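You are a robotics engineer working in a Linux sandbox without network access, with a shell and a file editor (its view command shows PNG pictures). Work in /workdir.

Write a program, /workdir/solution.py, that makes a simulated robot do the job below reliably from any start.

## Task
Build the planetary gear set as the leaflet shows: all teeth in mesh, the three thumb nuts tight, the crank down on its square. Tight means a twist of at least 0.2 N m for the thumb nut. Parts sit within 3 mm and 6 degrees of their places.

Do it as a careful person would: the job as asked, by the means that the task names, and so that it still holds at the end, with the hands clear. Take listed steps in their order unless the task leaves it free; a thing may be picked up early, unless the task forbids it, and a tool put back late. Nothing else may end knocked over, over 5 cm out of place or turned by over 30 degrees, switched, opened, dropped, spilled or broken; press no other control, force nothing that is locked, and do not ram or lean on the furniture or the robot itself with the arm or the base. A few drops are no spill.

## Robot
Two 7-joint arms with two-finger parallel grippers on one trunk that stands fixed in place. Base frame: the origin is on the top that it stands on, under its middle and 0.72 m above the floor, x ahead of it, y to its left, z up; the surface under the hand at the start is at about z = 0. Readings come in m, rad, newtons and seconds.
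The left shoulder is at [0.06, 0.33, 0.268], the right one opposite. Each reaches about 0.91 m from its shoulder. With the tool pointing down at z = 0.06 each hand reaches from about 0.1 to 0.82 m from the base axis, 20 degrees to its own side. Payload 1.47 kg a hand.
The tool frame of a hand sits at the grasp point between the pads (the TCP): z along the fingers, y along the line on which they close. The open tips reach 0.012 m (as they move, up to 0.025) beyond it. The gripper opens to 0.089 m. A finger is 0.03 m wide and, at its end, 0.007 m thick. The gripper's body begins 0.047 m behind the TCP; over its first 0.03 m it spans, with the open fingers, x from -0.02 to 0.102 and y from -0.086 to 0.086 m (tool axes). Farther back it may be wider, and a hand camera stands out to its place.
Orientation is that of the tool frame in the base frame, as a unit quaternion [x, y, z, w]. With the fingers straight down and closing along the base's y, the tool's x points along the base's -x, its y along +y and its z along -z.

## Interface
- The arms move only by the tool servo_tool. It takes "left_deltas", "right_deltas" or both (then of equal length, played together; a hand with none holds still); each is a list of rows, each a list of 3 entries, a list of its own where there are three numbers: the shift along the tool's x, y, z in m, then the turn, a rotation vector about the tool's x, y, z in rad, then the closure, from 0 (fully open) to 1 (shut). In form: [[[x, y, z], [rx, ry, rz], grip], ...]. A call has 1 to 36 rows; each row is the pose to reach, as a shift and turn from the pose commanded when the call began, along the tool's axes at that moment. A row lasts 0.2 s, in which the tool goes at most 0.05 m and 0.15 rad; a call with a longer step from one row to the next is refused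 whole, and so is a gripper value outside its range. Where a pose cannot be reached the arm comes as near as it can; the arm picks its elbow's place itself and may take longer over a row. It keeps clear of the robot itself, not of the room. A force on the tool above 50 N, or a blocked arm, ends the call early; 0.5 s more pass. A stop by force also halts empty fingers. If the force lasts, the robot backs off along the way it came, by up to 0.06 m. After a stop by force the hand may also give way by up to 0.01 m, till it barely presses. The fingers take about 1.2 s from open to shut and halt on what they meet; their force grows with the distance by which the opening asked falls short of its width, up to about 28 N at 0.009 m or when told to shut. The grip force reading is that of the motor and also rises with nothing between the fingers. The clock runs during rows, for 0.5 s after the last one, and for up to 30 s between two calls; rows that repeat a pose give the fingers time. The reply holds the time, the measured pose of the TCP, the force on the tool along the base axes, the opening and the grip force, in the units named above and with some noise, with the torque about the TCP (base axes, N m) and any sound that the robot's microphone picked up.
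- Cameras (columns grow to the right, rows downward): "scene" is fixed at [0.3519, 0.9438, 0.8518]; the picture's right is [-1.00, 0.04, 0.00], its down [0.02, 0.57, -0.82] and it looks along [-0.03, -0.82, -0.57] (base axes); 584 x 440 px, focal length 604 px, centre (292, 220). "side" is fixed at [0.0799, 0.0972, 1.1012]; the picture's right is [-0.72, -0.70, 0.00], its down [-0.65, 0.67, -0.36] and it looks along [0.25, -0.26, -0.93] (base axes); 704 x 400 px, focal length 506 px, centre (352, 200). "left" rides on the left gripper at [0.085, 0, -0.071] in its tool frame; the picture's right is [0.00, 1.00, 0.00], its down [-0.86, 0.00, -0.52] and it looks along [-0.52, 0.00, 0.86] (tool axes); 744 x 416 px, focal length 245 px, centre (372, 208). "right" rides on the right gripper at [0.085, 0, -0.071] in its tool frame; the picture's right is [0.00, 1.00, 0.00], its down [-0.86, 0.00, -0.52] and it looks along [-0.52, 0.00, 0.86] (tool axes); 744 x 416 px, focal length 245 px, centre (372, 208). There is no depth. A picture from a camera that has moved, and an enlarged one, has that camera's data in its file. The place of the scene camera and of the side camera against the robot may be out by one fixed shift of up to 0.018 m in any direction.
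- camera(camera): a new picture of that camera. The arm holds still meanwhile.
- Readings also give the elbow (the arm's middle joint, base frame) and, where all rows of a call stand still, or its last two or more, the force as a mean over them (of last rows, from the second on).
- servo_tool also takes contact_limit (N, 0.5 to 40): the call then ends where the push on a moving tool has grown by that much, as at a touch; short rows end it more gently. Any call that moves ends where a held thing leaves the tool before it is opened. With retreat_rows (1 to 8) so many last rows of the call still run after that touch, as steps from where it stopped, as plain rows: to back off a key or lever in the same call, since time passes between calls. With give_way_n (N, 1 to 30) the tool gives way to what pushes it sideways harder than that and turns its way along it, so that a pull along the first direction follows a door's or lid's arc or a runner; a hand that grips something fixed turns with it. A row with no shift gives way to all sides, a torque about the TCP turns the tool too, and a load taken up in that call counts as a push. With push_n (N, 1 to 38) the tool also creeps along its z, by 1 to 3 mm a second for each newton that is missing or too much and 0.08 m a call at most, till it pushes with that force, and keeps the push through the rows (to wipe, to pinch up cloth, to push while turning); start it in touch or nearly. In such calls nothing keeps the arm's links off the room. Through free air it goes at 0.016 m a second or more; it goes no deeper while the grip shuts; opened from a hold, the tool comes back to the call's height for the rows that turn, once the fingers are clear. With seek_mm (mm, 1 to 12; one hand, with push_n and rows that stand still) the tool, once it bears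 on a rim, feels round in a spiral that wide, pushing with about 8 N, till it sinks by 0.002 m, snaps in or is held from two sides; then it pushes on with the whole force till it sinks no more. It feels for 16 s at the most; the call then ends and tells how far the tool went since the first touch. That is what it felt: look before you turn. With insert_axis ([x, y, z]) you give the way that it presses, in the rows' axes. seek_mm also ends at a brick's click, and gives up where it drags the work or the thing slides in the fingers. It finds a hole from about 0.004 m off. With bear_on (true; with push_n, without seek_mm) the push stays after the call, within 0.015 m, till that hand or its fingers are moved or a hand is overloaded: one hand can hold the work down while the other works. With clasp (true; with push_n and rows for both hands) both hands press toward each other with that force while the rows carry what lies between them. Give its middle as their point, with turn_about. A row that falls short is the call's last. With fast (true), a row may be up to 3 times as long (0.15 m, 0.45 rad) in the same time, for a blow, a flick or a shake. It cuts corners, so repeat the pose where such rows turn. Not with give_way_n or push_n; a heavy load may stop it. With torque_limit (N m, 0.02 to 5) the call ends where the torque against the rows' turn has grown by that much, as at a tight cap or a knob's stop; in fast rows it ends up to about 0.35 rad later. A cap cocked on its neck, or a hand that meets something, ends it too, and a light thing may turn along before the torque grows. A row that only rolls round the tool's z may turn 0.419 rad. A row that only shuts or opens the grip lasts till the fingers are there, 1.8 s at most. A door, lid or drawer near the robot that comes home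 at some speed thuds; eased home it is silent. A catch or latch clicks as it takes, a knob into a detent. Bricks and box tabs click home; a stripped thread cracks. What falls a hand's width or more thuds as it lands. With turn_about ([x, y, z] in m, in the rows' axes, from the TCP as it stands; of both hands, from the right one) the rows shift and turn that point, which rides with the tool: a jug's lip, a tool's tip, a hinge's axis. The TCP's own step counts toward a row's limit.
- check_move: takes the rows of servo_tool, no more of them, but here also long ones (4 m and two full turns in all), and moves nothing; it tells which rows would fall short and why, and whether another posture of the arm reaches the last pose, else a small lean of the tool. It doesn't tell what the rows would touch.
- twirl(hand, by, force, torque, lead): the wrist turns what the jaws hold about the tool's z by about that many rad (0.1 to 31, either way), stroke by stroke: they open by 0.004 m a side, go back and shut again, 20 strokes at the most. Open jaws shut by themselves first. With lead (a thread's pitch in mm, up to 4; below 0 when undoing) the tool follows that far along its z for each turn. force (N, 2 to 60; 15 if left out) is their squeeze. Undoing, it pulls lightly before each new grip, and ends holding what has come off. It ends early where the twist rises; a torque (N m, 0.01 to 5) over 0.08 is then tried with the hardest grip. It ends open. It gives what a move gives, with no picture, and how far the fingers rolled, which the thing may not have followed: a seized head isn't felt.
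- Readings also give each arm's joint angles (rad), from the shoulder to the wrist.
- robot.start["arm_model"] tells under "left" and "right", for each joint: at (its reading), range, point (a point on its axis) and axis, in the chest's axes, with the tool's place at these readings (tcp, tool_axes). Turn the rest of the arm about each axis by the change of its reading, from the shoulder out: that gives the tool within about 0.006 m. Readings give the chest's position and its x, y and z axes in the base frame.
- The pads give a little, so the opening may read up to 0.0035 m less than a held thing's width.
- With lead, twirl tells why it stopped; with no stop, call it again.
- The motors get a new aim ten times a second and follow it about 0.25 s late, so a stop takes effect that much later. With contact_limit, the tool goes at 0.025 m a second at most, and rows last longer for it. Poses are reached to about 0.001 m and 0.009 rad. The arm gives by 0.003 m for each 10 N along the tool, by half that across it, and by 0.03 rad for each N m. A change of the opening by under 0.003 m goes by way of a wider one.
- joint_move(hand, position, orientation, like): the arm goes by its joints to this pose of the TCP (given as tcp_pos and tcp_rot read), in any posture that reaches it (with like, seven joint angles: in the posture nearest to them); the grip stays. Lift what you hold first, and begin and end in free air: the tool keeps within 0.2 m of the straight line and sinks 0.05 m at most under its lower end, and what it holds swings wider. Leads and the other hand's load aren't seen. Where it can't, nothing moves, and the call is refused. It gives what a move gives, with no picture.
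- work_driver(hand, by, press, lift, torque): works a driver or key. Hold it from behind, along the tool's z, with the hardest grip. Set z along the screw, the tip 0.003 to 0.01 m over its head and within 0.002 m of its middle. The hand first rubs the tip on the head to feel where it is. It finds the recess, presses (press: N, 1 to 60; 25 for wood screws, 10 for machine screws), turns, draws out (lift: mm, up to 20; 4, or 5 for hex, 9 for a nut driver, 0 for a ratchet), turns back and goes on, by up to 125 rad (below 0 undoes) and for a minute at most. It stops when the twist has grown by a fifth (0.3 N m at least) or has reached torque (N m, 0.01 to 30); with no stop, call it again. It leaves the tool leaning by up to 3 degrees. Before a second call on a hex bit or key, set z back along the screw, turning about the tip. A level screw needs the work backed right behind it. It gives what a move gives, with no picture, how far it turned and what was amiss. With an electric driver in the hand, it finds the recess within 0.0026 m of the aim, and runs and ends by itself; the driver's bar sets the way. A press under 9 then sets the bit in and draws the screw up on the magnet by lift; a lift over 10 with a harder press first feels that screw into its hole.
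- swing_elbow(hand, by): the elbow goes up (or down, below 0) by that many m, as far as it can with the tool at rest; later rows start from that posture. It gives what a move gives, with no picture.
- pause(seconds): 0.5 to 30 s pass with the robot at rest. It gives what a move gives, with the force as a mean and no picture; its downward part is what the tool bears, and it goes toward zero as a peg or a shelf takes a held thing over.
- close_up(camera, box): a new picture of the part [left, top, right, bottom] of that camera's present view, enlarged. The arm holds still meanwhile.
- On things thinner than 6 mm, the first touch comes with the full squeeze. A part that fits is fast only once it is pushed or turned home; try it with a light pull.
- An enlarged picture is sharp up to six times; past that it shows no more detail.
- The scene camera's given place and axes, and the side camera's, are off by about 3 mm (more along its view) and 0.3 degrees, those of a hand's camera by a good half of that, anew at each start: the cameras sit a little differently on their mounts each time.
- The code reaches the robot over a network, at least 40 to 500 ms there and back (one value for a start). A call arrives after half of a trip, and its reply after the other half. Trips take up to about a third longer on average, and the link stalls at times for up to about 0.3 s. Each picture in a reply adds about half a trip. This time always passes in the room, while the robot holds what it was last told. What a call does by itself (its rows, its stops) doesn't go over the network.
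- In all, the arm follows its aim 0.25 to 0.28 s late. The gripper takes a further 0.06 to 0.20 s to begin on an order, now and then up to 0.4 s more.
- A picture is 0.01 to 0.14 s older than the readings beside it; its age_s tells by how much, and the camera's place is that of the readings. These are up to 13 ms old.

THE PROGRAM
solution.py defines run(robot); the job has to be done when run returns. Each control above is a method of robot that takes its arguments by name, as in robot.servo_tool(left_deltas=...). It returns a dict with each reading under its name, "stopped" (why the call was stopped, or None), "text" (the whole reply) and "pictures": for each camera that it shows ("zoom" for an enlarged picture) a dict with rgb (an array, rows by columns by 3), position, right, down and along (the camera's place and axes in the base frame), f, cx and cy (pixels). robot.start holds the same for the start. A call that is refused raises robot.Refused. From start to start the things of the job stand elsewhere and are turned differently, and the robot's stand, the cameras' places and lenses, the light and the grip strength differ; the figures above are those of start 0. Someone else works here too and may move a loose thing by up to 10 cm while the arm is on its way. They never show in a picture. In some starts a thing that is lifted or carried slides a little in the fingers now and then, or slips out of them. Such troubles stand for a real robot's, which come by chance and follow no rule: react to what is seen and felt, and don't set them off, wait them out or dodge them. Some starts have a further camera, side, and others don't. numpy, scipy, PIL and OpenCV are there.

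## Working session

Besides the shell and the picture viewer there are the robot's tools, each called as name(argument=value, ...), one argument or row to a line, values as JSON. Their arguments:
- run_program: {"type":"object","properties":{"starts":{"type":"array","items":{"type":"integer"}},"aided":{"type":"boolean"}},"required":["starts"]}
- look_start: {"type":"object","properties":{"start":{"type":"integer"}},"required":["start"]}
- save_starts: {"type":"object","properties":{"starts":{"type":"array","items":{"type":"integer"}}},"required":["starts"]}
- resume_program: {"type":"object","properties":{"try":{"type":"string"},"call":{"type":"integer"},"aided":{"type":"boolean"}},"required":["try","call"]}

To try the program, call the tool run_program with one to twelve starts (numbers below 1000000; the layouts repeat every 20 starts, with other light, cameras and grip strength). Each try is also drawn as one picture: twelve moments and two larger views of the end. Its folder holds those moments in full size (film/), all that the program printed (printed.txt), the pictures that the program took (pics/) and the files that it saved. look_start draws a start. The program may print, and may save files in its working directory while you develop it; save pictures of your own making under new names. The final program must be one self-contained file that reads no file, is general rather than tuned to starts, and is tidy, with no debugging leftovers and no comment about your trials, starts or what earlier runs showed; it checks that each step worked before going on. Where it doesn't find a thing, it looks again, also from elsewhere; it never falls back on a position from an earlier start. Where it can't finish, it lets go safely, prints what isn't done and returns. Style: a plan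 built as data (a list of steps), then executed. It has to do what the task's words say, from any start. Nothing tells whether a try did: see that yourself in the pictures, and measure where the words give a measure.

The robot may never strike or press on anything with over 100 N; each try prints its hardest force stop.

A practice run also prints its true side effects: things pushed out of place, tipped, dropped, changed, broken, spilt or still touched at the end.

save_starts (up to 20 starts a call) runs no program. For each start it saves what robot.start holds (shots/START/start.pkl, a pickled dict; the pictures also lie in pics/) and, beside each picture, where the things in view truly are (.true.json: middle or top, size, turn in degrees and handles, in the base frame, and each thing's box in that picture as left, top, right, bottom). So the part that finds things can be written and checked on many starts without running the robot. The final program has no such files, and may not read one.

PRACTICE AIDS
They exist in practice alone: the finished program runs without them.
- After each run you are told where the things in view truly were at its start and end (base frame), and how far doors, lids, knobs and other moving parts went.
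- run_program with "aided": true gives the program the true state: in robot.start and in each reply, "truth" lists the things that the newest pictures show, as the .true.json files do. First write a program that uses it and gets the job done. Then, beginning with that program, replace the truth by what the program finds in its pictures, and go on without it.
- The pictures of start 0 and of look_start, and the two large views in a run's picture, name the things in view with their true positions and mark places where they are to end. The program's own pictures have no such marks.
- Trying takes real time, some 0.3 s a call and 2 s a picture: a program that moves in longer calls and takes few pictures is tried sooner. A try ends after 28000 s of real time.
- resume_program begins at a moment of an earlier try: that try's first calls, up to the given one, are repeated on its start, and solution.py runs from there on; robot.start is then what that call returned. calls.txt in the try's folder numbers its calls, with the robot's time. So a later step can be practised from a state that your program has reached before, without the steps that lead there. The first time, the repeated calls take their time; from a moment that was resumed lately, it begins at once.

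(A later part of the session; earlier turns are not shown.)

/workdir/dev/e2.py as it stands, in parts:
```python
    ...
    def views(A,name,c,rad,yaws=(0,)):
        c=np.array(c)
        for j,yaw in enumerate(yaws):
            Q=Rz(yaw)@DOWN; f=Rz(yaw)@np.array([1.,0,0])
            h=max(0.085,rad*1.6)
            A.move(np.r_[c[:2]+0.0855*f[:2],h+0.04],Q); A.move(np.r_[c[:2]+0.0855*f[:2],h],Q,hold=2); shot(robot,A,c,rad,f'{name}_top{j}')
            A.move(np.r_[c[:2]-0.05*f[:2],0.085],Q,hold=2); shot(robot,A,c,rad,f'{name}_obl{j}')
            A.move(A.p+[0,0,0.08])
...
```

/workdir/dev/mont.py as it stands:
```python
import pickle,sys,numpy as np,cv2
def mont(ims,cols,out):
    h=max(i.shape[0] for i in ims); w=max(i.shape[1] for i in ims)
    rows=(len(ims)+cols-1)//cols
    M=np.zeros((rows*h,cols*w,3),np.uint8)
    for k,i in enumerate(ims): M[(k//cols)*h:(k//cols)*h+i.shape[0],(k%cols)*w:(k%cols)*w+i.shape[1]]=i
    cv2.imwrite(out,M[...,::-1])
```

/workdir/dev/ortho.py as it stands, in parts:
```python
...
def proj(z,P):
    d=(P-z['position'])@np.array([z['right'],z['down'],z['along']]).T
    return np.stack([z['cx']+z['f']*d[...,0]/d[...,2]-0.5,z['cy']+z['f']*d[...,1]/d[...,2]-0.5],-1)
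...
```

View /workdir/pics/b.png

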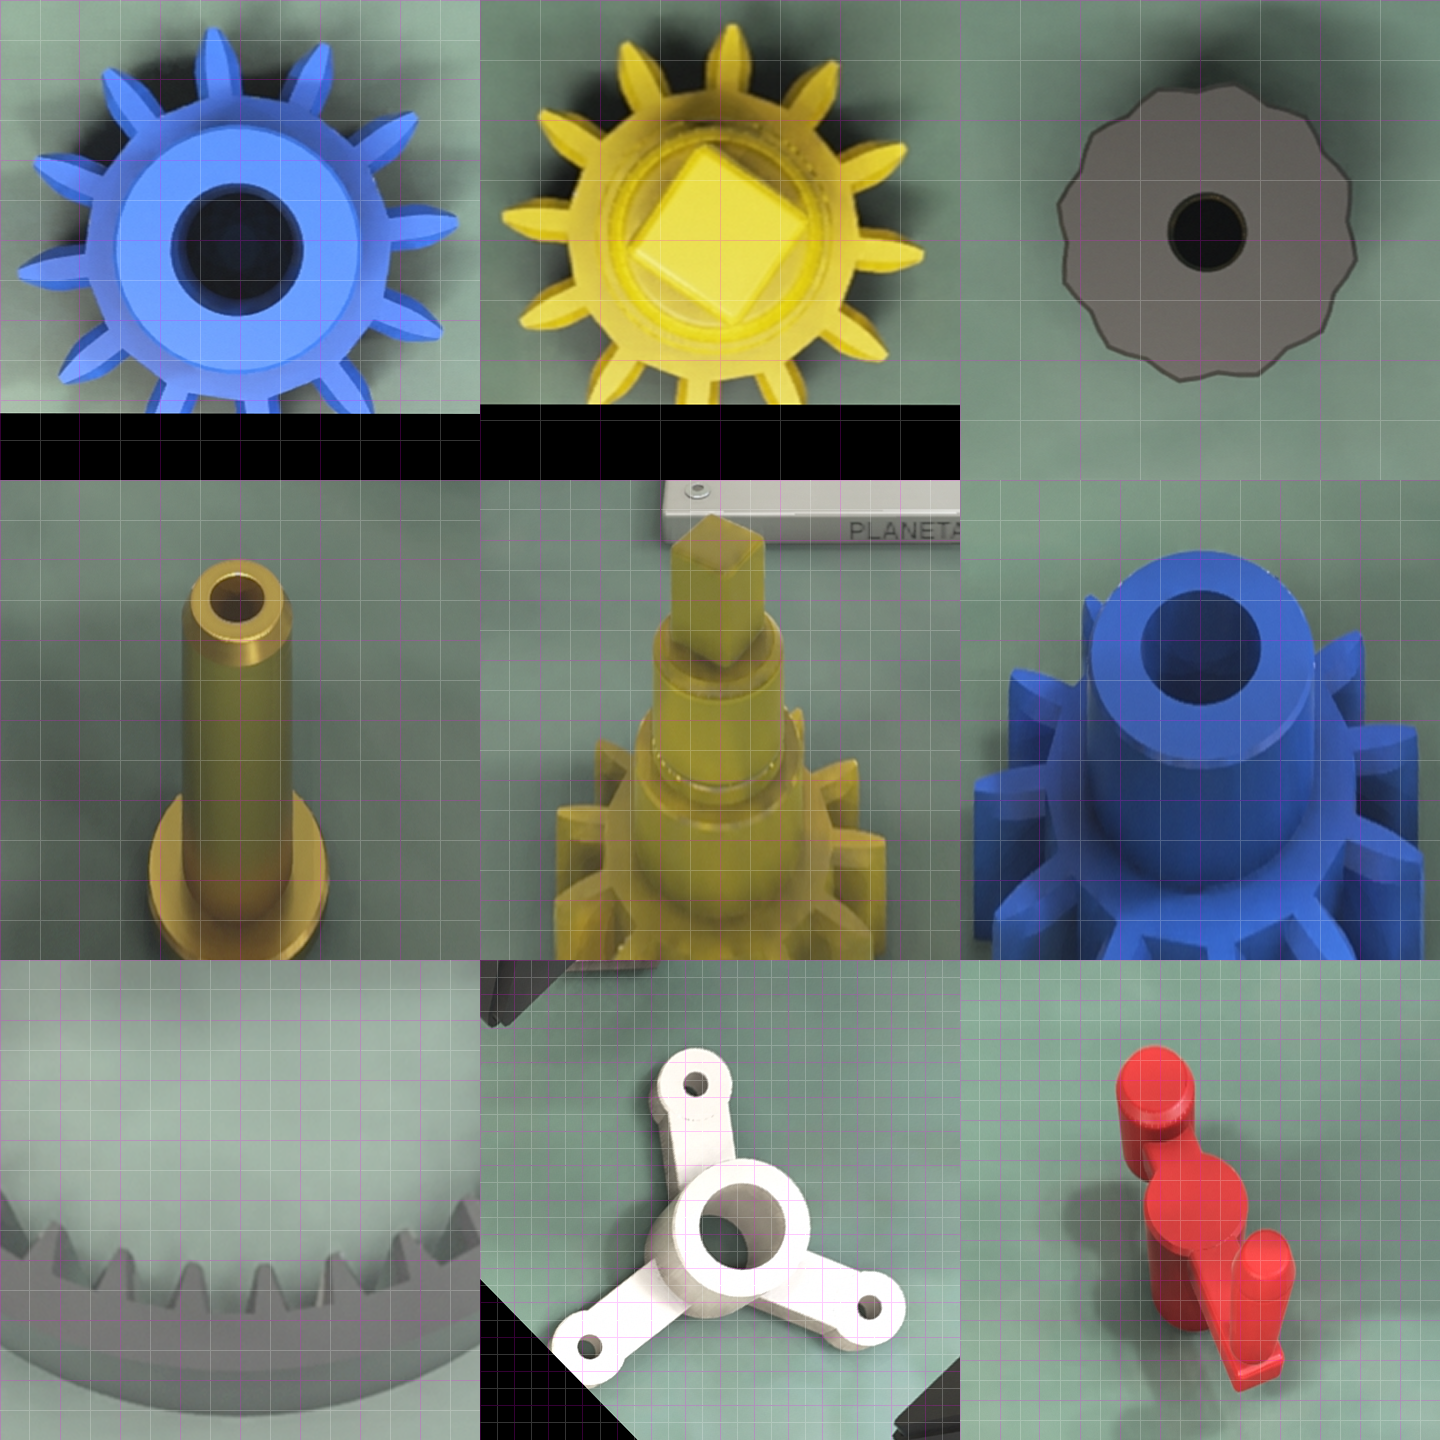

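```bash
cd /workdir; mkdir -p src; cat > src/a_head.py <<'E'
"""Builds the planetary gear set: bushes, sun, planets, ring, bridge, thumb nuts, crank."""
from dataclasses import dataclass, field

import cv2
import numpy as np
from scipy.spatial.transform import Rotation

MM = 1e-3
TAU = 2 * np.pi
UP = np.array([0.0, 0.0, 1.0])


class Trouble(Exception):
    """A step went wrong; it may be tried again."""


# ---------------------------------------------------------------- poses

def turn(vector):
    return Rotation.from_rotvec(vector).as_matrix()


def turn_vector(matrix):
    return Rotation.from_matrix(matrix).as_rotvec()


def pose(place=(0, 0, 0), rotation=None, yaw=0.0):
    out = np.eye(4)
    out[:3, :3] = turn([0, 0, yaw]) if rotation is None else rotation
    out[:3, 3] = place
    return out


def inverse(t):
    return pose(-t[:3, :3].T @ t[:3, 3], t[:3, :3].T)


def apply(t, points):
    return np.asarray(points) @ t[:3, :3].T + t[:3, 3]


def shifted(t, by):
    return pose(t[:3, 3] + by, t[:3, :3])


def nudged(t, step):
    """The pose moved by a shift and a turn along its own axes."""
    return t @ pose(step[:3], turn(step[3:]))


def yaw_of(t):
    return float(np.arctan2(t[1, 0] - t[0, 1], t[0, 0] + t[1, 1]))


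def tilt_of(t):
    return float(np.arccos(np.clip(t[2, 2], -1, 1)))


def wrap(angle, period=TAU):
    return (angle + period / 2) % period - period / 2


def heading(angle):
    return np.array([np.cos(angle), np.sin(angle), 0.0])


def length(vector):
    return float(np.linalg.norm(vector))


def apart(a, b):
    """Level distance between two poses."""
    return length(a[:2, 3] - b[:2, 3])


E
cat > src/b_shape.py <<'E'
# ---------------------------------------------------------------- shapes

class Shape:
    """A body made of convex solids, with sample points on its edges. Built in mm, kept in m."""

    def __init__(self, spacing):
        self.spacing = spacing
        self.solids, self.corners, self.barrels = [], [], []
        self.points, self.tangents = np.zeros((0, 3)), np.zeros((0, 3))

    def _edge(self, points, tangents):
        self.points = np.vstack([self.points, points * MM])
        self.tangents = np.vstack([self.tangents, tangents])

    def line(self, a, b):
        a, b = np.array(a, float), np.array(b, float)
        n = max(1, round(length(b - a) / self.spacing))
        share = (np.arange(n)[:, None] + 0.5) / n
        self._edge(a + share * (b - a), np.tile((b - a) / length(b - a), (n, 1)))
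        return self

    def circle(self, radius, z, at=(0, 0)):
        n = max(16, round(TAU * radius / self.spacing))
        a = np.arange(n) * TAU / n
        self._edge(np.c_[at[0] + radius * np.cos(a), at[1] + radius * np.sin(a), np.full(n, z)],
                   np.c_[-np.sin(a), np.cos(a), np.zeros(n)])
        return self

    def solid(self, low, high, z0, z1):
        """The solid between two like, convex, anticlockwise outlines at two heights."""
        low, high = np.c_[low, np.full(len(low), z0)] * MM, np.c_[high, np.full(len(high), z1)] * MM
        normals = np.cross(np.roll(low, -1, 0) - low, high - low)
        normals /= np.linalg.norm(normals, axis=1, keepdims=True)
        offsets = np.r_[(normals * low).sum(1), -z0 * MM, z1 * MM]
        self.solids.append((np.vstack([normals, -UP, UP]), offsets))
        self.corners.append(np.vstack([low, high]))
        return self

    def lathe(self, profile, at=(0, 0)):
        """A round body through the (radius, z) pairs of the profile."""
        a = np.arange(32) * TAU / 32
        unit = np.c_[np.cos(a), np.sin(a)]
        for (r0, z0), (r1, z1) in zip(profile, profile[1:]):
            if z1 > z0:
                self.solid(at + r0 * unit, at + r1 * unit, z0, z1)
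                if r0 == r1:
                    self.barrels.append(np.array([*at, r0, z0, z1]) * MM)
        for radius, z in profile:
            self.circle(radius, z, at)
        return self

    def prism(self, outline, z0, z1, sides=None, uprights=None):
        """An upright block; sides and uprights name those of its edges that can be seen."""
        outline = np.array(outline, float)
        n = len(outline)
        for k in range(n) if sides is None else sides:
            for z in (z0, z1):
                self.line([*outline[k], z], [*outline[(k + 1) % n], z])
        for k in range(n) if uprights is None else uprights:
            self.line([*outline[k], z0], [*outline[k], z1])
        return self.solid(outline, outline, z0, z1)

    def edges(self, eye):
        """All edge samples, with the flanks of round solids as they appear from the eye."""
        points, tangents = [self.points], [self.tangents]
        for x, y, radius, z0, z1 in self.barrels:
            reach = np.hypot(eye[0] - x, eye[1] - y)
            if reach > 1.3 * radius:
                n = max(1, round((z1 - z0) / (self.spacing * MM)))
                z = z0 + (np.arange(n) + 0.5) / n * (z1 - z0)
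                for side in (-1, 1):
                    a = np.arctan2(eye[1] - y, eye[0] - x) + side * np.arccos(radius / reach)
                    points.append(np.c_[np.full(n, x + radius * np.cos(a)), np.full(n, y + radius * np.sin(a)), z])
                    tangents.append(np.tile(UP, (n, 1)))
        return np.vstack(points), np.vstack(tangents)

    def hides(self, points, eye, margin):
        """Which points the body, grown by the margin, hides from the eye (all in the body's frame)."""
        hidden = np.zeros(len(points), bool)
        ray = eye - points
        for normals, offsets in self.solids:
            room = offsets + margin - points @ normals.T
            rate = ray @ normals.T
            rate[np.abs(rate) < 1e-12] = 1e-12
            at = room / rate
            enter = np.where(rate < 0, at, 0.0).max(1)
            leave = np.where(rate > 0, at, 1.0).min(1)
            hidden |= np.maximum(enter, 0.0) < np.minimum(leave, 1.0)
        return hidden


def spun(outline, angle):
    return np.array(outline, float) @ turn([0, 0, angle])[:2, :2].T


def box(x0, x1, y0, y1):
    return np.array([(x0, y0), (x1, y0), (x1, y1), (x0, y1)], float)


E
cat > src/d_view.py <<'E'
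# ---------------------------------------------------------------- pictures and model fitting

class View:
    """A picture with its camera. The mount is the camera's small offset from its stated place."""

    def __init__(self, picture, mount=None, blocks=()):
        self.rgb = picture["rgb"]
        self.f, self.centre = picture["f"], np.array([picture["cx"], picture["cy"]]) - 0.5
        axes = np.array([picture["right"], picture["down"], picture["along"]], float).T
        self.stated = pose(picture["position"], Rotation.from_matrix(axes).as_matrix())
        self.mount = np.zeros(6) if mount is None else mount
        self.blocks = list(blocks)
        self._tones = {}

    @property
    def frame(self):
        return nudged(self.stated, self.mount)

    def project(self, points, frame=None):
        local = apply(inverse(self.frame if frame is None else frame), points)
        depth = np.maximum(local[..., 2], 1e-3)
        return self.centre + self.f * local[..., :2] / depth[..., None], depth

    def lift(self, pixels, z):
        """Where the rays through these pixels meet the level z."""
        frame = self.frame
        pixels = np.asarray(pixels, float)
        rays = np.concatenate([(pixels - self.centre) / self.f, np.ones(pixels.shape[:-1] + (1,))], -1)
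        rays = rays @ frame[:3, :3].T
        return frame[:3, 3] + rays * ((z - frame[2, 3]) / np.minimum(rays[..., 2], -1e-3))[..., None]

    def inside(self, pixels, border=0):
        height, width = self.rgb.shape[:2]
        return (pixels >= border).all(-1) & (pixels[..., 0] < width - 1 - border) & (pixels[..., 1] < height - 1 - border)

    def blocked(self, points, others=(), margin=1.0 * MM):
        """Which points lie behind the fingers or behind the other (shape, pose) pairs."""
        hidden = np.zeros(len(points), bool)
        for shape, place in [*self.blocks, *others]:
            back = inverse(place)
            hidden |= shape.hides(apply(back, points), apply(back, self.frame[:3, 3]), margin)
        return hidden

    def tones(self, blur):
        """Log brightness and two log colour ratios, weighted so that shadows count for little."""
        blur = round(blur * 2) / 2
        if blur not in self._tones:
            smooth = cv2.GaussianBlur(self.rgb.astype(np.float32), (0, 0), blur)
            r, g, b = np.moveaxis(np.sqrt(smooth + 8.0), -1, 0)
            self._tones[blur] = np.dstack([(r + g + b) / 3, 1.6 * (r - g), 1.2 * (b - g)]) / 10
        return self._tones[blur]


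def sample(image, pixels):
    pixels = pixels.astype(np.float32)
    return cv2.remap(image, pixels[..., 0], pixels[..., 1], cv2.INTER_LINEAR, borderMode=cv2.BORDER_REPLICATE)


def visible_edges(view, shape, place, others=()):
    """The shape's edge samples that the view shows: points and tangents in the shape's frame."""
    eye = apply(inverse(place), view.frame[:3, 3])
    points, tangents = shape.edges(eye)
    keep = view.inside(view.project(apply(place, points))[0], 2)
    sight = (eye - points) / np.linalg.norm(eye - points, axis=1, keepdims=True)
    keep &= np.abs((sight * tangents).sum(1)) < 0.97
    points, tangents = points[keep], tangents[keep]
    keep = ~shape.hides(points, eye, -0.12 * MM) & ~view.blocked(apply(place, points), others)
    return points[keep], tangents[keep]


def edge_profiles(view, points, tangents, reach, steps=10):
    """Contrast across the expected edges, up to reach to both sides. Points are in the base frame."""
    pixels, depth = view.project(points)
    along = view.project(points + 0.2 * MM * tangents)[0] - pixels
    along /= np.linalg.norm(along, axis=1, keepdims=True) + 1e-12
    normals = np.c_[-along[:, 1], along[:, 0]]
    pitch = np.maximum(reach * view.f / depth / steps, 0.35)
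    gap = max(1.0, float(np.median(pitch)))
    image = view.tones(max(0.8, 0.7 * gap))
    grid = pixels[:, None] + (pitch[:, None] * np.arange(-steps, steps + 1))[..., None] * normals[:, None]
    change = sum(sample(image, grid + gap * (normals + k * along)[:, None])
                 - sample(image, grid + gap * (k * along - normals)[:, None]) for k in (-1.2, 0, 1.2)) / 3
    return pixels, normals, depth, pitch, np.linalg.norm(change, axis=-1) * view.inside(grid, 1)


def match_edges(view, points, tangents, reach):
    """For each expected edge point the likeliest edge in the picture: pixel, normal, m a pixel, weight."""
    pixels, normals, depth, pitch, contrast = edge_profiles(view, points, tangents, reach)
    steps = contrast.shape[1] // 2
    middle = contrast[:, 1:-1]
    peaks = (middle >= contrast[:, :-2]) & (middle > contrast[:, 2:])
    merit = peaks * middle / (middle + 0.25) * np.exp(-0.5 * (np.arange(1 - steps, steps) / (0.7 * steps)) ** 2)
    best, each = merit.argmax(1) + 1, np.arange(len(points))
    before, top, after = (contrast[each, best + k] for k in (-1, 0, 1))
    offset = best - steps + np.clip(0.5 * (before - after) / np.minimum(before - 2 * top + after, -1e-9), -0.5, 0.5)
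    weight = (merit.max(1) > 0) * np.clip((top - 0.02) / 0.12, 0, 1)
    return pixels + (offset * pitch)[:, None] * normals, normals, depth / view.f, weight


@dataclass
class Fit:
    """Fitted values, the share of the expected edges that were found there, and how many were in view."""
    values: np.ndarray
    support: float
    count: int
    spread: np.ndarray


def fit_edges(scene, sigma, reaches, start=None):
    """Fits parameters so that model edges lie on picture edges.

    scene(values) lists (view, camera frame, shape, pose, other bodies); sigma is each value's prior spread.
    """
    sigma = np.array(sigma, float)
    values = np.zeros(len(sigma)) if start is None else np.array(start, float)
    support, count, spread = 0.0, 0, sigma
    for reach in np.array(reaches) * MM:
        matches = []
        for view, frame, shape, place, others in scene(values):
            points, tangents = visible_edges(view, shape, place, others)
            seen = inverse(frame) @ place
            found = match_edges(view, apply(view.frame @ seen, points), tangents @ (view.frame @ seen)[:3, :3].T,
                                reach) if len(points) else None
            matches.append((points, found))
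        count = sum(len(points) for points, _ in matches)
        if count < 12:
            return Fit(values, 0.0, count, sigma)

        def misses(trial):
            return np.concatenate([((view.project(apply(place, points), frame)[0] - found[0]) * found[1]).sum(1) * found[2]
                                   for (view, frame, _, place, _), (points, found) in zip(scene(trial), matches) if found])

        weight = np.concatenate([found[3] for _, found in matches if found])
        grain = np.concatenate([found[2] for _, found in matches if found])
        noise = np.maximum(0.22 * reach, 0.4 * grain)
        miss = misses(values)
        slope = np.stack([(misses(values + 1e-3 * step) - miss) / 1e-3 for step in np.diag(sigma)], 1)
        step = np.zeros(len(sigma))
        for _ in range(5):
            trust = weight / (1 + ((miss + slope @ step) / noise) ** 2) ** 1.5 / (3 * noise) ** 2
            normal = slope.T @ (slope * trust[:, None]) + np.eye(len(sigma))
            step = -np.linalg.solve(normal, slope.T @ (trust * miss) + values / sigma)
        values = values + step * sigma
        spread = np.sqrt(np.diag(np.linalg.inv(normal))) * sigma
        close = np.abs(miss + slope @ step) < np.maximum(0.4 * MM, 0.9 * grain)
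        support = float(np.mean(close * np.minimum(1, 3 * weight)))
    return Fit(values, support, count, spread)


E
cat > dev/vis.py <<'E'
import sys,glob,pickle,json; sys.path.insert(0,'/workdir/dev')
from mont import mont
def load_src(*names):
    g={}
    import types; m=types.ModuleType('solm'); sys.modules['solm']=m
    src=''.join(open(f).read() for f in sorted(glob.glob('/workdir/src/*.py')) if not names or f.split('/')[-1][0] in names)
    open('/tmp/solm.py','w').write(src)
    exec(compile(src,'/tmp/solm.py','exec'),m.__dict__); return m.__dict__
import numpy as np, cv2
np.set_printoptions(precision=3,suppress=True,linewidth=170)
def overlay(G,view,items,scale=1,crop=True,gain=0.8,size=None):
    im=(255*(view.rgb/255.)**gain).astype(np.uint8); allp=[]
    for it in items:
        shape,place=it[:2]; others=it[2] if len(it)>2 else ()
        p,t=G['visible_edges'](view,shape,place,others)
        allp.append(view.project(G['apply'](place,p))[0])
    uv=np.vstack(allp); x0=y0=0
    if crop and len(uv):
        x0,y0=np.maximum(uv.min(0)-15,0).astype(int); x1,y1=(uv.max(0)+15).astype(int); im=im[y0:y1,x0:x1]
    if size: scale=min(size[0]/im.shape[1],size[1]/im.shape[0])
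    im=cv2.resize(im,None,fx=scale,fy=scale,interpolation=cv2.INTER_CUBIC)
    for u in uv: cv2.circle(im,tuple((((u-[x0,y0])+0.5)*scale*16-8).astype(int)),14,(255,0,255),-1,cv2.LINE_AA,4)
    return im[::-1,::-1]
E
cat > dev/geo.py <<'E'
from vis import *
G=load_src('a','b','d'); globals().update({k:v for k,v in G.items() if not k.startswith('__')})
def teeth(s,d):
    tooth=[(d['root']-0.5,-d['w0']),(d['rm'],-d['wm']),(d['tip'],-d['wt']),(d['tip'],d['wt']),(d['rm'],d['wm']),(d['root']-0.5,d['w0'])]
    for k in range(12): s.prism(spun(tooth,k*TAU/12),0,d['h'],sides=(0,1,2,3,4),uprights=(2,3))
    return s
B={}
B['bush']=(dict(rf=11.25,hf=2.5,r=7,zc=33.5,rt=5.7,h=36,rb=3.4),lambda d:Shape(1.0).lathe([(d['rf'],0),(d['rf'],d['hf'])]).lathe([(d['r'],d['hf']),(d['r'],d['zc']),(d['rt'],d['h'])]).circle(d['rb'],d['h']))
gd=dict(root=19,w0=1.7,rm=22.5,wm=2.2,tip=27.6,wt=.75,h=17,hh=18,rh=14,zh=32)
B['planet']=(dict(gd,rb=7.5),lambda d:teeth(Shape(1.4),d).lathe([(d['root'],0),(d['root'],d['hh'])]).lathe([(d['rh'],d['hh']),(d['rh'],d['zh'])]).circle(d['rb'],d['zh']))
B['sun']=(dict(gd,rs=11,zs=50,sq=6,top=66),lambda d:teeth(Shape(1.4),d).lathe([(d['root'],0),(d['root'],d['hh'])]).lathe([(d['rh'],d['hh']),(d['rh'],d['zh'])]).lathe([(d['rs'],d['zh']),(d['rs'],d['zs'])]).prism(box(-d['sq'],d['sq'],-d['sq'],d['sq']),d['zs'],d['top']))
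B['nut']=(dict(rc=9.5,zc=8,r=12.7,h=22,rb=3.2),lambda d:Shape(1.0).lathe([(d['rc'],0),(d['rc'],d['zc'])]).lathe([(d['r'],d['zc']),(d['r'],d['h'])]).circle(d['rb'],d['h']))
def ring(d):
    s=Shape(2.5).circle(d['ro'],0).circle(d['ro'],d['h']).circle(d['root'],d['h'])
    c,n=np.cos(TAU/72),np.sin(TAU/72)
    for k in range(36):
        s.prism(spun([(d['root'],d['w0']),(d['tip'],d['wt']),(d['tip'],-d['wt']),(d['root'],-d['w0'])],k*TAU/36),0,d['ht'],sides=(0,1,2),uprights=(1,2))
        w=spun([(d['root']*c,-d['root']*n),(d['ro']*c,-d['ro']*n),(d['ro']*c,d['ro']*n),(d['root']*c,d['root']*n)],k*TAU/36); s.solid(w*1.001,w*1.001,0,d['h'])
    return s
B['ring']=(dict(ro=85.5,root=77,tip=68.5,w0=3.2,wt=1.1,h=24,ht=23),ring)
def bridge(d):
    s=Shape(1.4).lathe([(d['rh'],0),(d['rh'],d['h'])]).circle(d['rb'],d['h'])
    for k in range(3):
        at=d['R']*heading(k*TAU/3)[:2]
        s.prism(spun(box(15,44,-d['w'],d['w']),k*TAU/3),0,d['t'],sides=(0,2),uprights=()).lathe([(d['re'],0),(d['re'],d['t'])],at).circle(d['rk'],d['t'],at)
    return s
B['bridge']=(dict(rh=18.5,h=16,rb=11.7,R=48,w=9,t=6,re=10.5,rk=3.5),bridge)
B['crank']=(dict(rh=13,h=28,w=6.5,z0=20,z1=27.5,end=48,xk=41,rk=6.5,zk=46,rkt=4.5,top=50,xw=-26,rw=9,zw0=20,zw1=35),lambda d:Shape(1.2).lathe([(d['rh'],0),(d['rh'],d['h'])]).prism(box(d['xw'],d['end'],-d['w'],d['w']),d['z0'],d['z1'],sides=(0,1,2),uprights=(1,2)).lathe([(d['rk'],d['z1']),(d['rk'],d['zk']),(d['rkt'],d['top'])],np.array([d['xk'],0])).lathe([(d['rw'],d['zw0']),(d['rw'],d['zw1'])],np.array([d['xw'],0])))
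def plate(d):
    s=Shape(4).prism(box(-d['a'],d['a'],-d['a'],d['a']),0,d['t'],uprights=()); s.spacing=1.5
    s.lathe([(d['r'],d['t']),(d['r'],d['zc'])])
    for k in range(3): s.lathe([(d['r'],d['t']),(d['r'],d['zs'])],d['R']*heading(k*TAU/3)[:2])
    for k in range(4): s.circle(d['rs'],d['t'],spun([d['s'],d['s']],k*TAU/4))
    return s
B['plate']=(dict(a=95,t=10,r=3,zc=40,zs=68,R=48,s=86,rs=4),plate)
def dimfit(items,dims,mounts,reaches=(3,2,1.4,1,.7,.5,.5),fixed=(),fixmount=False):
    # items: list of dict(kind,pose(x,y,yaw),views[(View,mountkey)])
    keys=[(k,n) for k in dims for n in dims[k] if (k,n) not in fixed and n not in fixed]; mk=list(mounts)
    for reach in reaches:
        N=len(keys)+3*len(items)+6*len(mk); H=np.zeros((N,N)); g=np.zeros(N); rep=[]
        sh={k:B[k][1](dims[k]) for k in dims}
        dsh={(k,n):B[k][1]({**dims[k],n:dims[k][n]+1e-4}) for k,n in keys}
        for i,it in enumerate(items):
            x,y,a=it['pose']; P=pose([x,y,0],yaw=a); s=sh[it['kind']]
            for v,m in it['views']:
                v.mount=mounts[m]; eye=apply(inverse(P),v.frame[:3,3]); ap,at=s.edges(eye)
                vp,vt=visible_edges(v,s,P)
                if len(vp)<10: continue
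                from scipy.spatial import cKDTree
                idx=cKDTree(np.c_[ap,at*1e-3]).query(np.c_[vp,vt*1e-3])[1]
                px,nr,gr,w=match_edges(v,apply(P,vp),vt@P[:3,:3].T,reach*MM)
                f=lambda pts,P_,fr:((v.project(apply(P_,pts),fr)[0]-px)*nr).sum(1)*gr/MM
                r=f(vp,P,v.frame); J=np.zeros((len(r),N))
                for j,kn in enumerate(keys):
                    if kn[0]==it['kind']:
                        p2=dsh[kn].edges(eye)[0]
                        if len(p2)==len(ap): J[:,j]=(f(p2[idx],P,v.frame)-r)/1e-4
                o=len(keys)+3*i
                for j,dd in enumerate(([1e-6,0,0],[0,1e-6,0],[0,0,1e-6/0.03])):
                    J[:,o+j]=(f(vp,pose([x+dd[0],y+dd[1],0],yaw=a+dd[2]),v.frame)-r)/1e-3
                o=len(keys)+3*len(items)+6*mk.index(m)
                if not fixmount:
                  for j in range(6):
                    dd=np.zeros(6); dd[j]=1e-6 if j<3 else 1e-5
                    J[:,o+j]=(f(vp,P,nudged(v.stated,mounts[m]+dd))-r)/1e-3
                ns=np.maximum(.22*reach,.4*gr/MM); W=w/(1+(r/ns)**2)**1.5/ns**2*(reach*.22)**2
                H+=J.T@(J*W[:,None]); g+=J.T@(W*r); rep.append((it['kind'],round(float(np.mean((abs(r)<.4)*np.minimum(1,3*w))),2)))
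        st=-1.3*np.linalg.solve(H+np.eye(N)*0.3,g)
        for j,(k,n) in enumerate(keys): dims[k][n]+=st[j]
        for i,it in enumerate(items): o=len(keys)+3*i; it['pose']=np.array(it['pose'])+st[o:o+3]*[1e-3,1e-3,1e-3/0.03]
        for i,m in enumerate(mk): o=len(keys)+3*len(items)+6*i; mounts[m]=mounts[m]+st[o:o+6]*([1e-3]*3+[1e-2]*3)
    print(rep)
    for k in dims: print(k,{n:round(float(x),2) for n,x in dims[k].items()})
    for m in mounts: print(m,mounts[m]*1000)
    for it in items: print(it['kind'],it['pose'][:2]*1000,np.degrees(it['pose'][2]))
def show(items,dims,out,n=2,cols=4,size=(380,380)):
    ims=[]
    for it in items:
        x,y,a=it['pose']
        for v,m in it['views'][:n]: ims.append(overlay(G,v,[(B[it['kind']][1](dims[it['kind']]),pose([x,y,0],yaw=a))],size=size))
    mont(ims,cols,out)
E
cat > dev/g1.py <<'E'
from geo import *
L=lambda n:View(pickle.load(open(f'/workdir/runs/004_start8/{n}.pkl','rb')))
L5=lambda n:View(pickle.load(open(f'/workdir/runs/005_start8/{n}.pkl','rb')))
v=L('plate_top0'); print(v.lift(np.array([[743-259,415-235],[743-514,415-235]]),0.01), v.lift([743-392,415-398],0.03))
r=np.radians
items=[dict(kind=k,pose=p,views=[(L(k+s),m) for s in ss]) for k,p,m,ss in [
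('bush',(.307,.351,0),'L',('_obl0','_top0')),('nut',(.257,-.022,0),'L',('_obl0','_top0')),('sun',(.215,.089,r(55)),'L',('_obl0','_top0')),('ring',(.458,.266,r(-86)),'L',('_obl0','_top0')),
('planet',(.362,-.235,r(-113)),'R',('_obl0','_top0')),('crank',(.422+.0065*.927,-.39+.0065*.375,r(-158)),'R',('_obl0','_top0')),('bridge',(.509,-.216,r(-82+90)),'R',('_obl0',)),('plate',(.43,.02,0),'L',('_obl0','_top0'))]]
dims={k:dict(B[k][0]) for k in B}
show(items,dims,'/workdir/pics/a.png')
E
cd dev; python3 g1.py
```

```text
[[ 0.5    0.104  0.01 ]
 [ 0.5   -0.085  0.01 ]] [0.407 0.01  0.03 ]
```

View /workdir/pics/a.png

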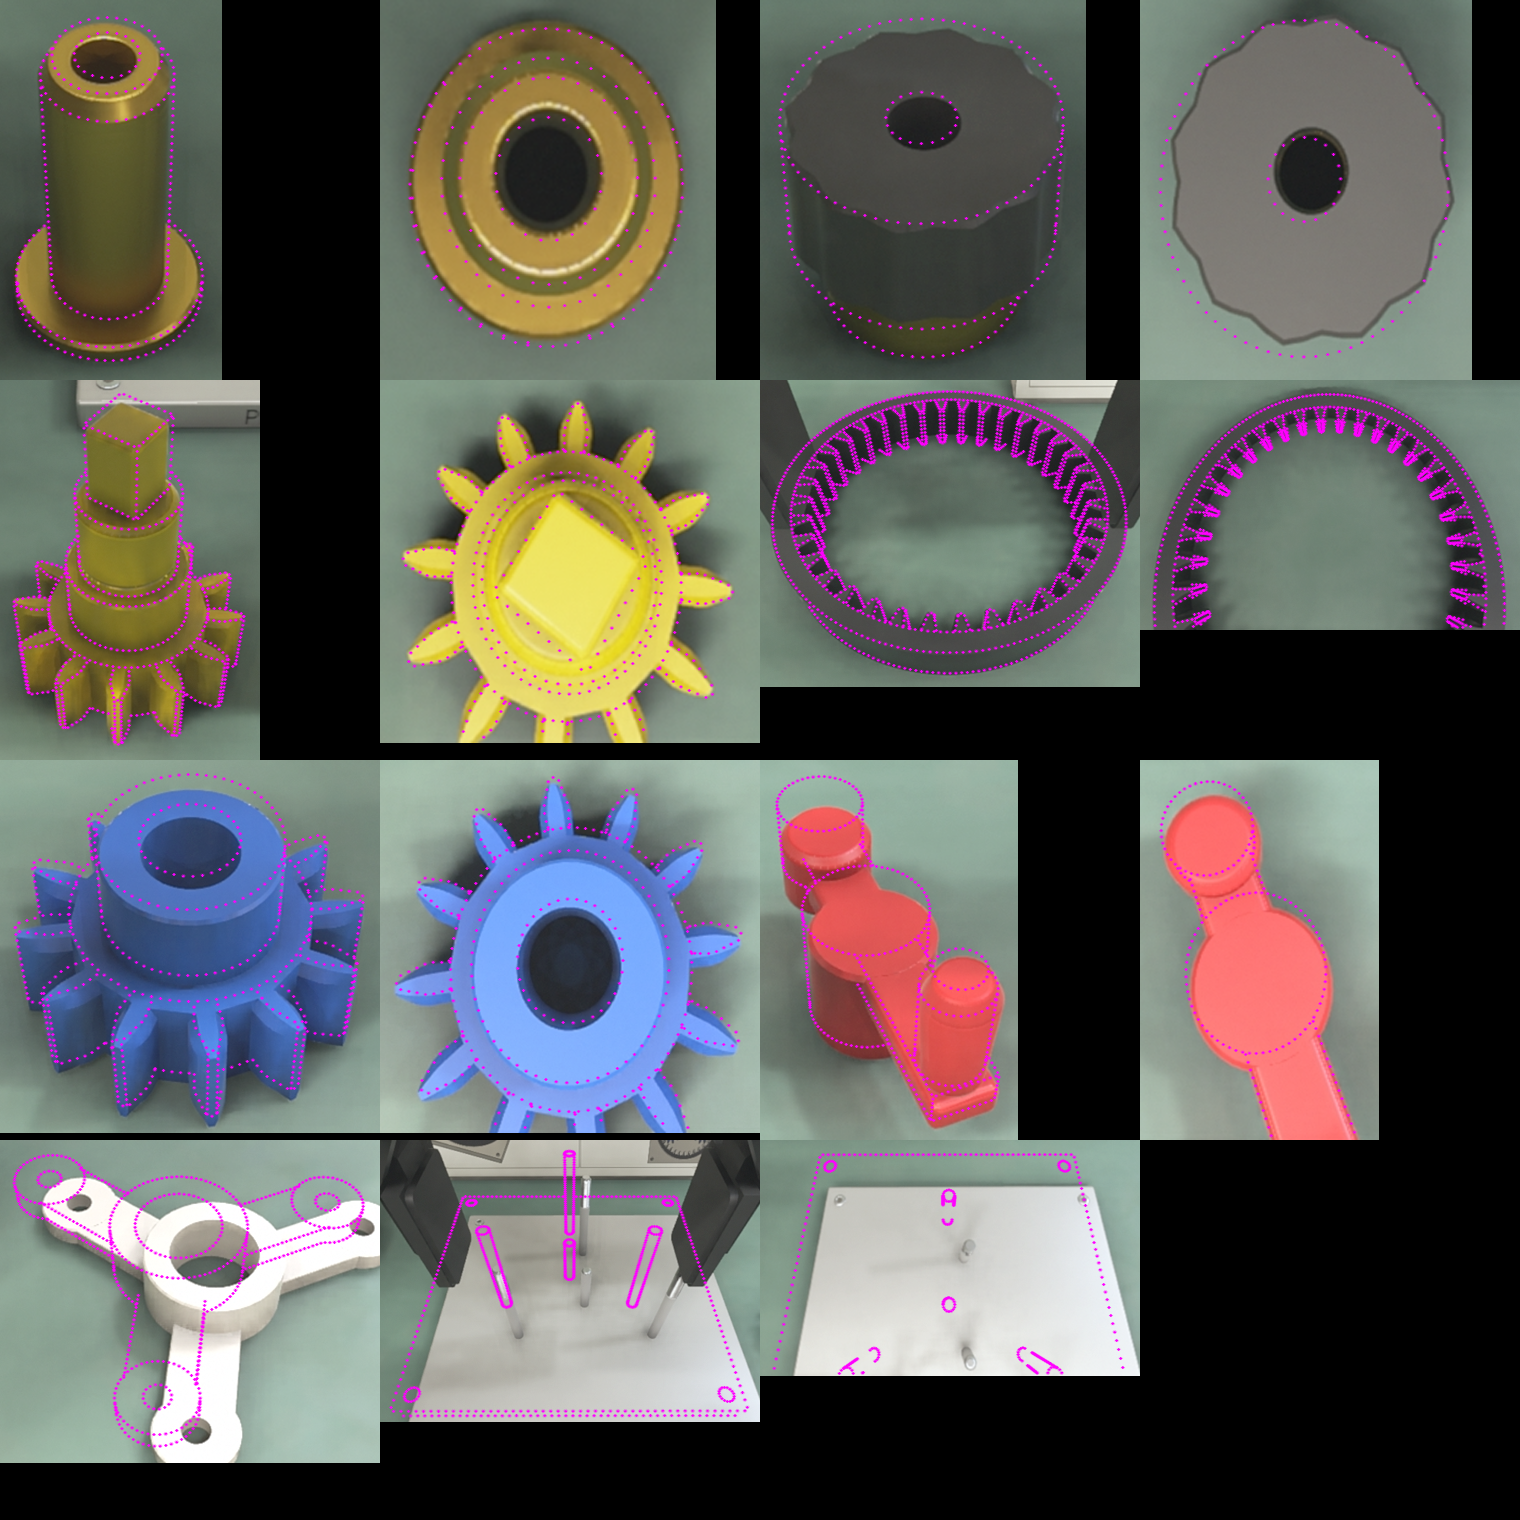

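```bash
cd /workdir/dev; cat > t1.py <<'E'
from vis import *
G=load_src('a','b','d'); globals().update({k:v for k,v in G.items() if not k.startswith('__')})
for s in range(0,20,3):
    st=pickle.load(open(f'../shots/{s}/start.pkl','rb'))
    for h in('left','right'):
        T=pose(st[h+'_tcp_pos'],np.array(st['arm_model'][h]['tool_axes']).T)
        M=inverse(T)@View(st['pictures'][h]).stated
        N=pose(rotation=np.array([[0,1,0],[-0.8554,0,-0.518],[-0.518,0,0.8554]]).T)
        print(s,h,M[:3,3]*1000,turn_vector(N[:3,:3].T@M[:3,:3])*1000,st[h+'_tcp_rot'],np.round(np.array(st['arm_model'][h]['tcp'])+st['chest position']-T[:3,3],4))
rad={'flanged bush':.0115,'sun gear':.0275,'planet gear':.0275,'ring gear':.086,'gear bridge':.058,'crank':.04,'thumb nut':.013}
gaps=[]
for s in range(20):
    T={}
    for f in glob.glob(f'../shots/{s}/pics/*.true.json'):
        for t in json.load(open(f))['things']:
            if t['name'] in rad: T[(t['name'],tuple(t['centre']))]=t
    T=list(T.values())
    for i,a in enumerate(T):
        for b in T[:i]: gaps.append((round(length(np.array(a['centre'][:2])-b['centre'][:2])-rad[a['name']]-rad[b['name']],3),s,a['name'],b['name']))
print(sorted(gaps)[:12])
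mont([cv2.imread(f'../shots/{s}/pics/000_scene.png')[...,::-1] for s in (3,6,11,13,16,18)],3,'../pics/a.png')
E
python3 t1.py
```

```text
0 left [ 85.893   0.002 -69.609] [ 0.1   -0.814  1.234] [0.0, 1.0, 0.0, 0.0] [ 0. -0. -0.]
0 right [ 85.793  -0.191 -70.309] [ 0.186 -0.722  1.31 ] [0.0, 1.0, 0.0, 0.0] [-0. -0.  0.]
3 left [ 85.637   0.197 -69.977] [0.042 0.976 0.811] [0.0, 1.0, 0.0, 0.001] [-0. -0.  0.]
3 right [ 85.186  -0.017 -70.117] [0.286 0.913 0.811] [0.0, 1.0, 0.0, 0.0] [ 0. -0.  0.]
6 left [ 85.7     0.441 -69.6  ] [ 0.086 -1.167 -1.993] [0.0, 1.0, 0.0, 0.0] [ 0. -0. -0.]
6 right [ 85.535   0.326 -70.257] [ 0.306 -1.099 -2.01 ] [0.0, 1.0, 0.0, 0.0] [ 0. -0. -0.]
9 left [ 84.307   0.482 -69.592] [ 0.097  1.307 -0.971] [0.0, 1.0, 0.0, 0.0] [0. 0. 0.]
9 right [ 84.835   0.142 -70.358] [ 0.083  1.434 -0.989] [-0.001, 1.0, 0.0, 0.0] [-0. -0.  0.]
12 left [ 84.807   0.344 -69.692] [-0.46  -1.178 -0.443] [-0.001, 1.0, 0.0, 0.0] [-0. -0.  0.]
12 right [ 84.8     0.141 -70.   ] [-0.583 -1.239 -0.202] [0.0, 1.0, 0.0, 0.0] [-0. -0.  0.]
15 left [ 86.     -0.073 -69.7  ] [ 0.086 -1.041 -0.733] [0.0, 1.0, 0.0, 0.0] [-0. -0.  0.]
15 right [ 85.553  -0.45  -70.08 ] [ 0.213 -0.957 -0.362] [0.0, 1.0, 0.0, 0.001] [-0. -0. -0.]
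18 left [ 85.9     0.741 -69.3  ] [ 0.583  0.198 -0.114] [0.0, 1.0, 0.0, 0.0] [-0.  0.  0.]
18 right [ 85.344   0.054 -70.168] [ 0.8    0.275 -0.301] [-0.001, 1.0, 0.0, 0.0] [-0. -0.  0.]
[(0.01, 4, 'crank', 'gear bridge'), (0.023, 10, 'crank', 'gear bridge'), (0.023, 18, 'thumb nut', 'planet gear'), (0.026, 11, 'thumb nut', 'flanged bush'), (0.026, 13, 'thumb nut', 'flanged bush'), (0.028, 5, 'flanged bush', 'flanged bush'), (0.028, 6, 'thumb nut', 'flanged bush'), (0.028, 10, 'crank', 'planet gear'), (0.029, 16, 'flanged bush', 'flanged bush'), (0.03, 1, 'thumb nut', 'flanged bush'), (0.03, 1, 'thumb nut', 'thumb nut'), (0.03, 4, 'thumb nut', 'flanged bush')]
```

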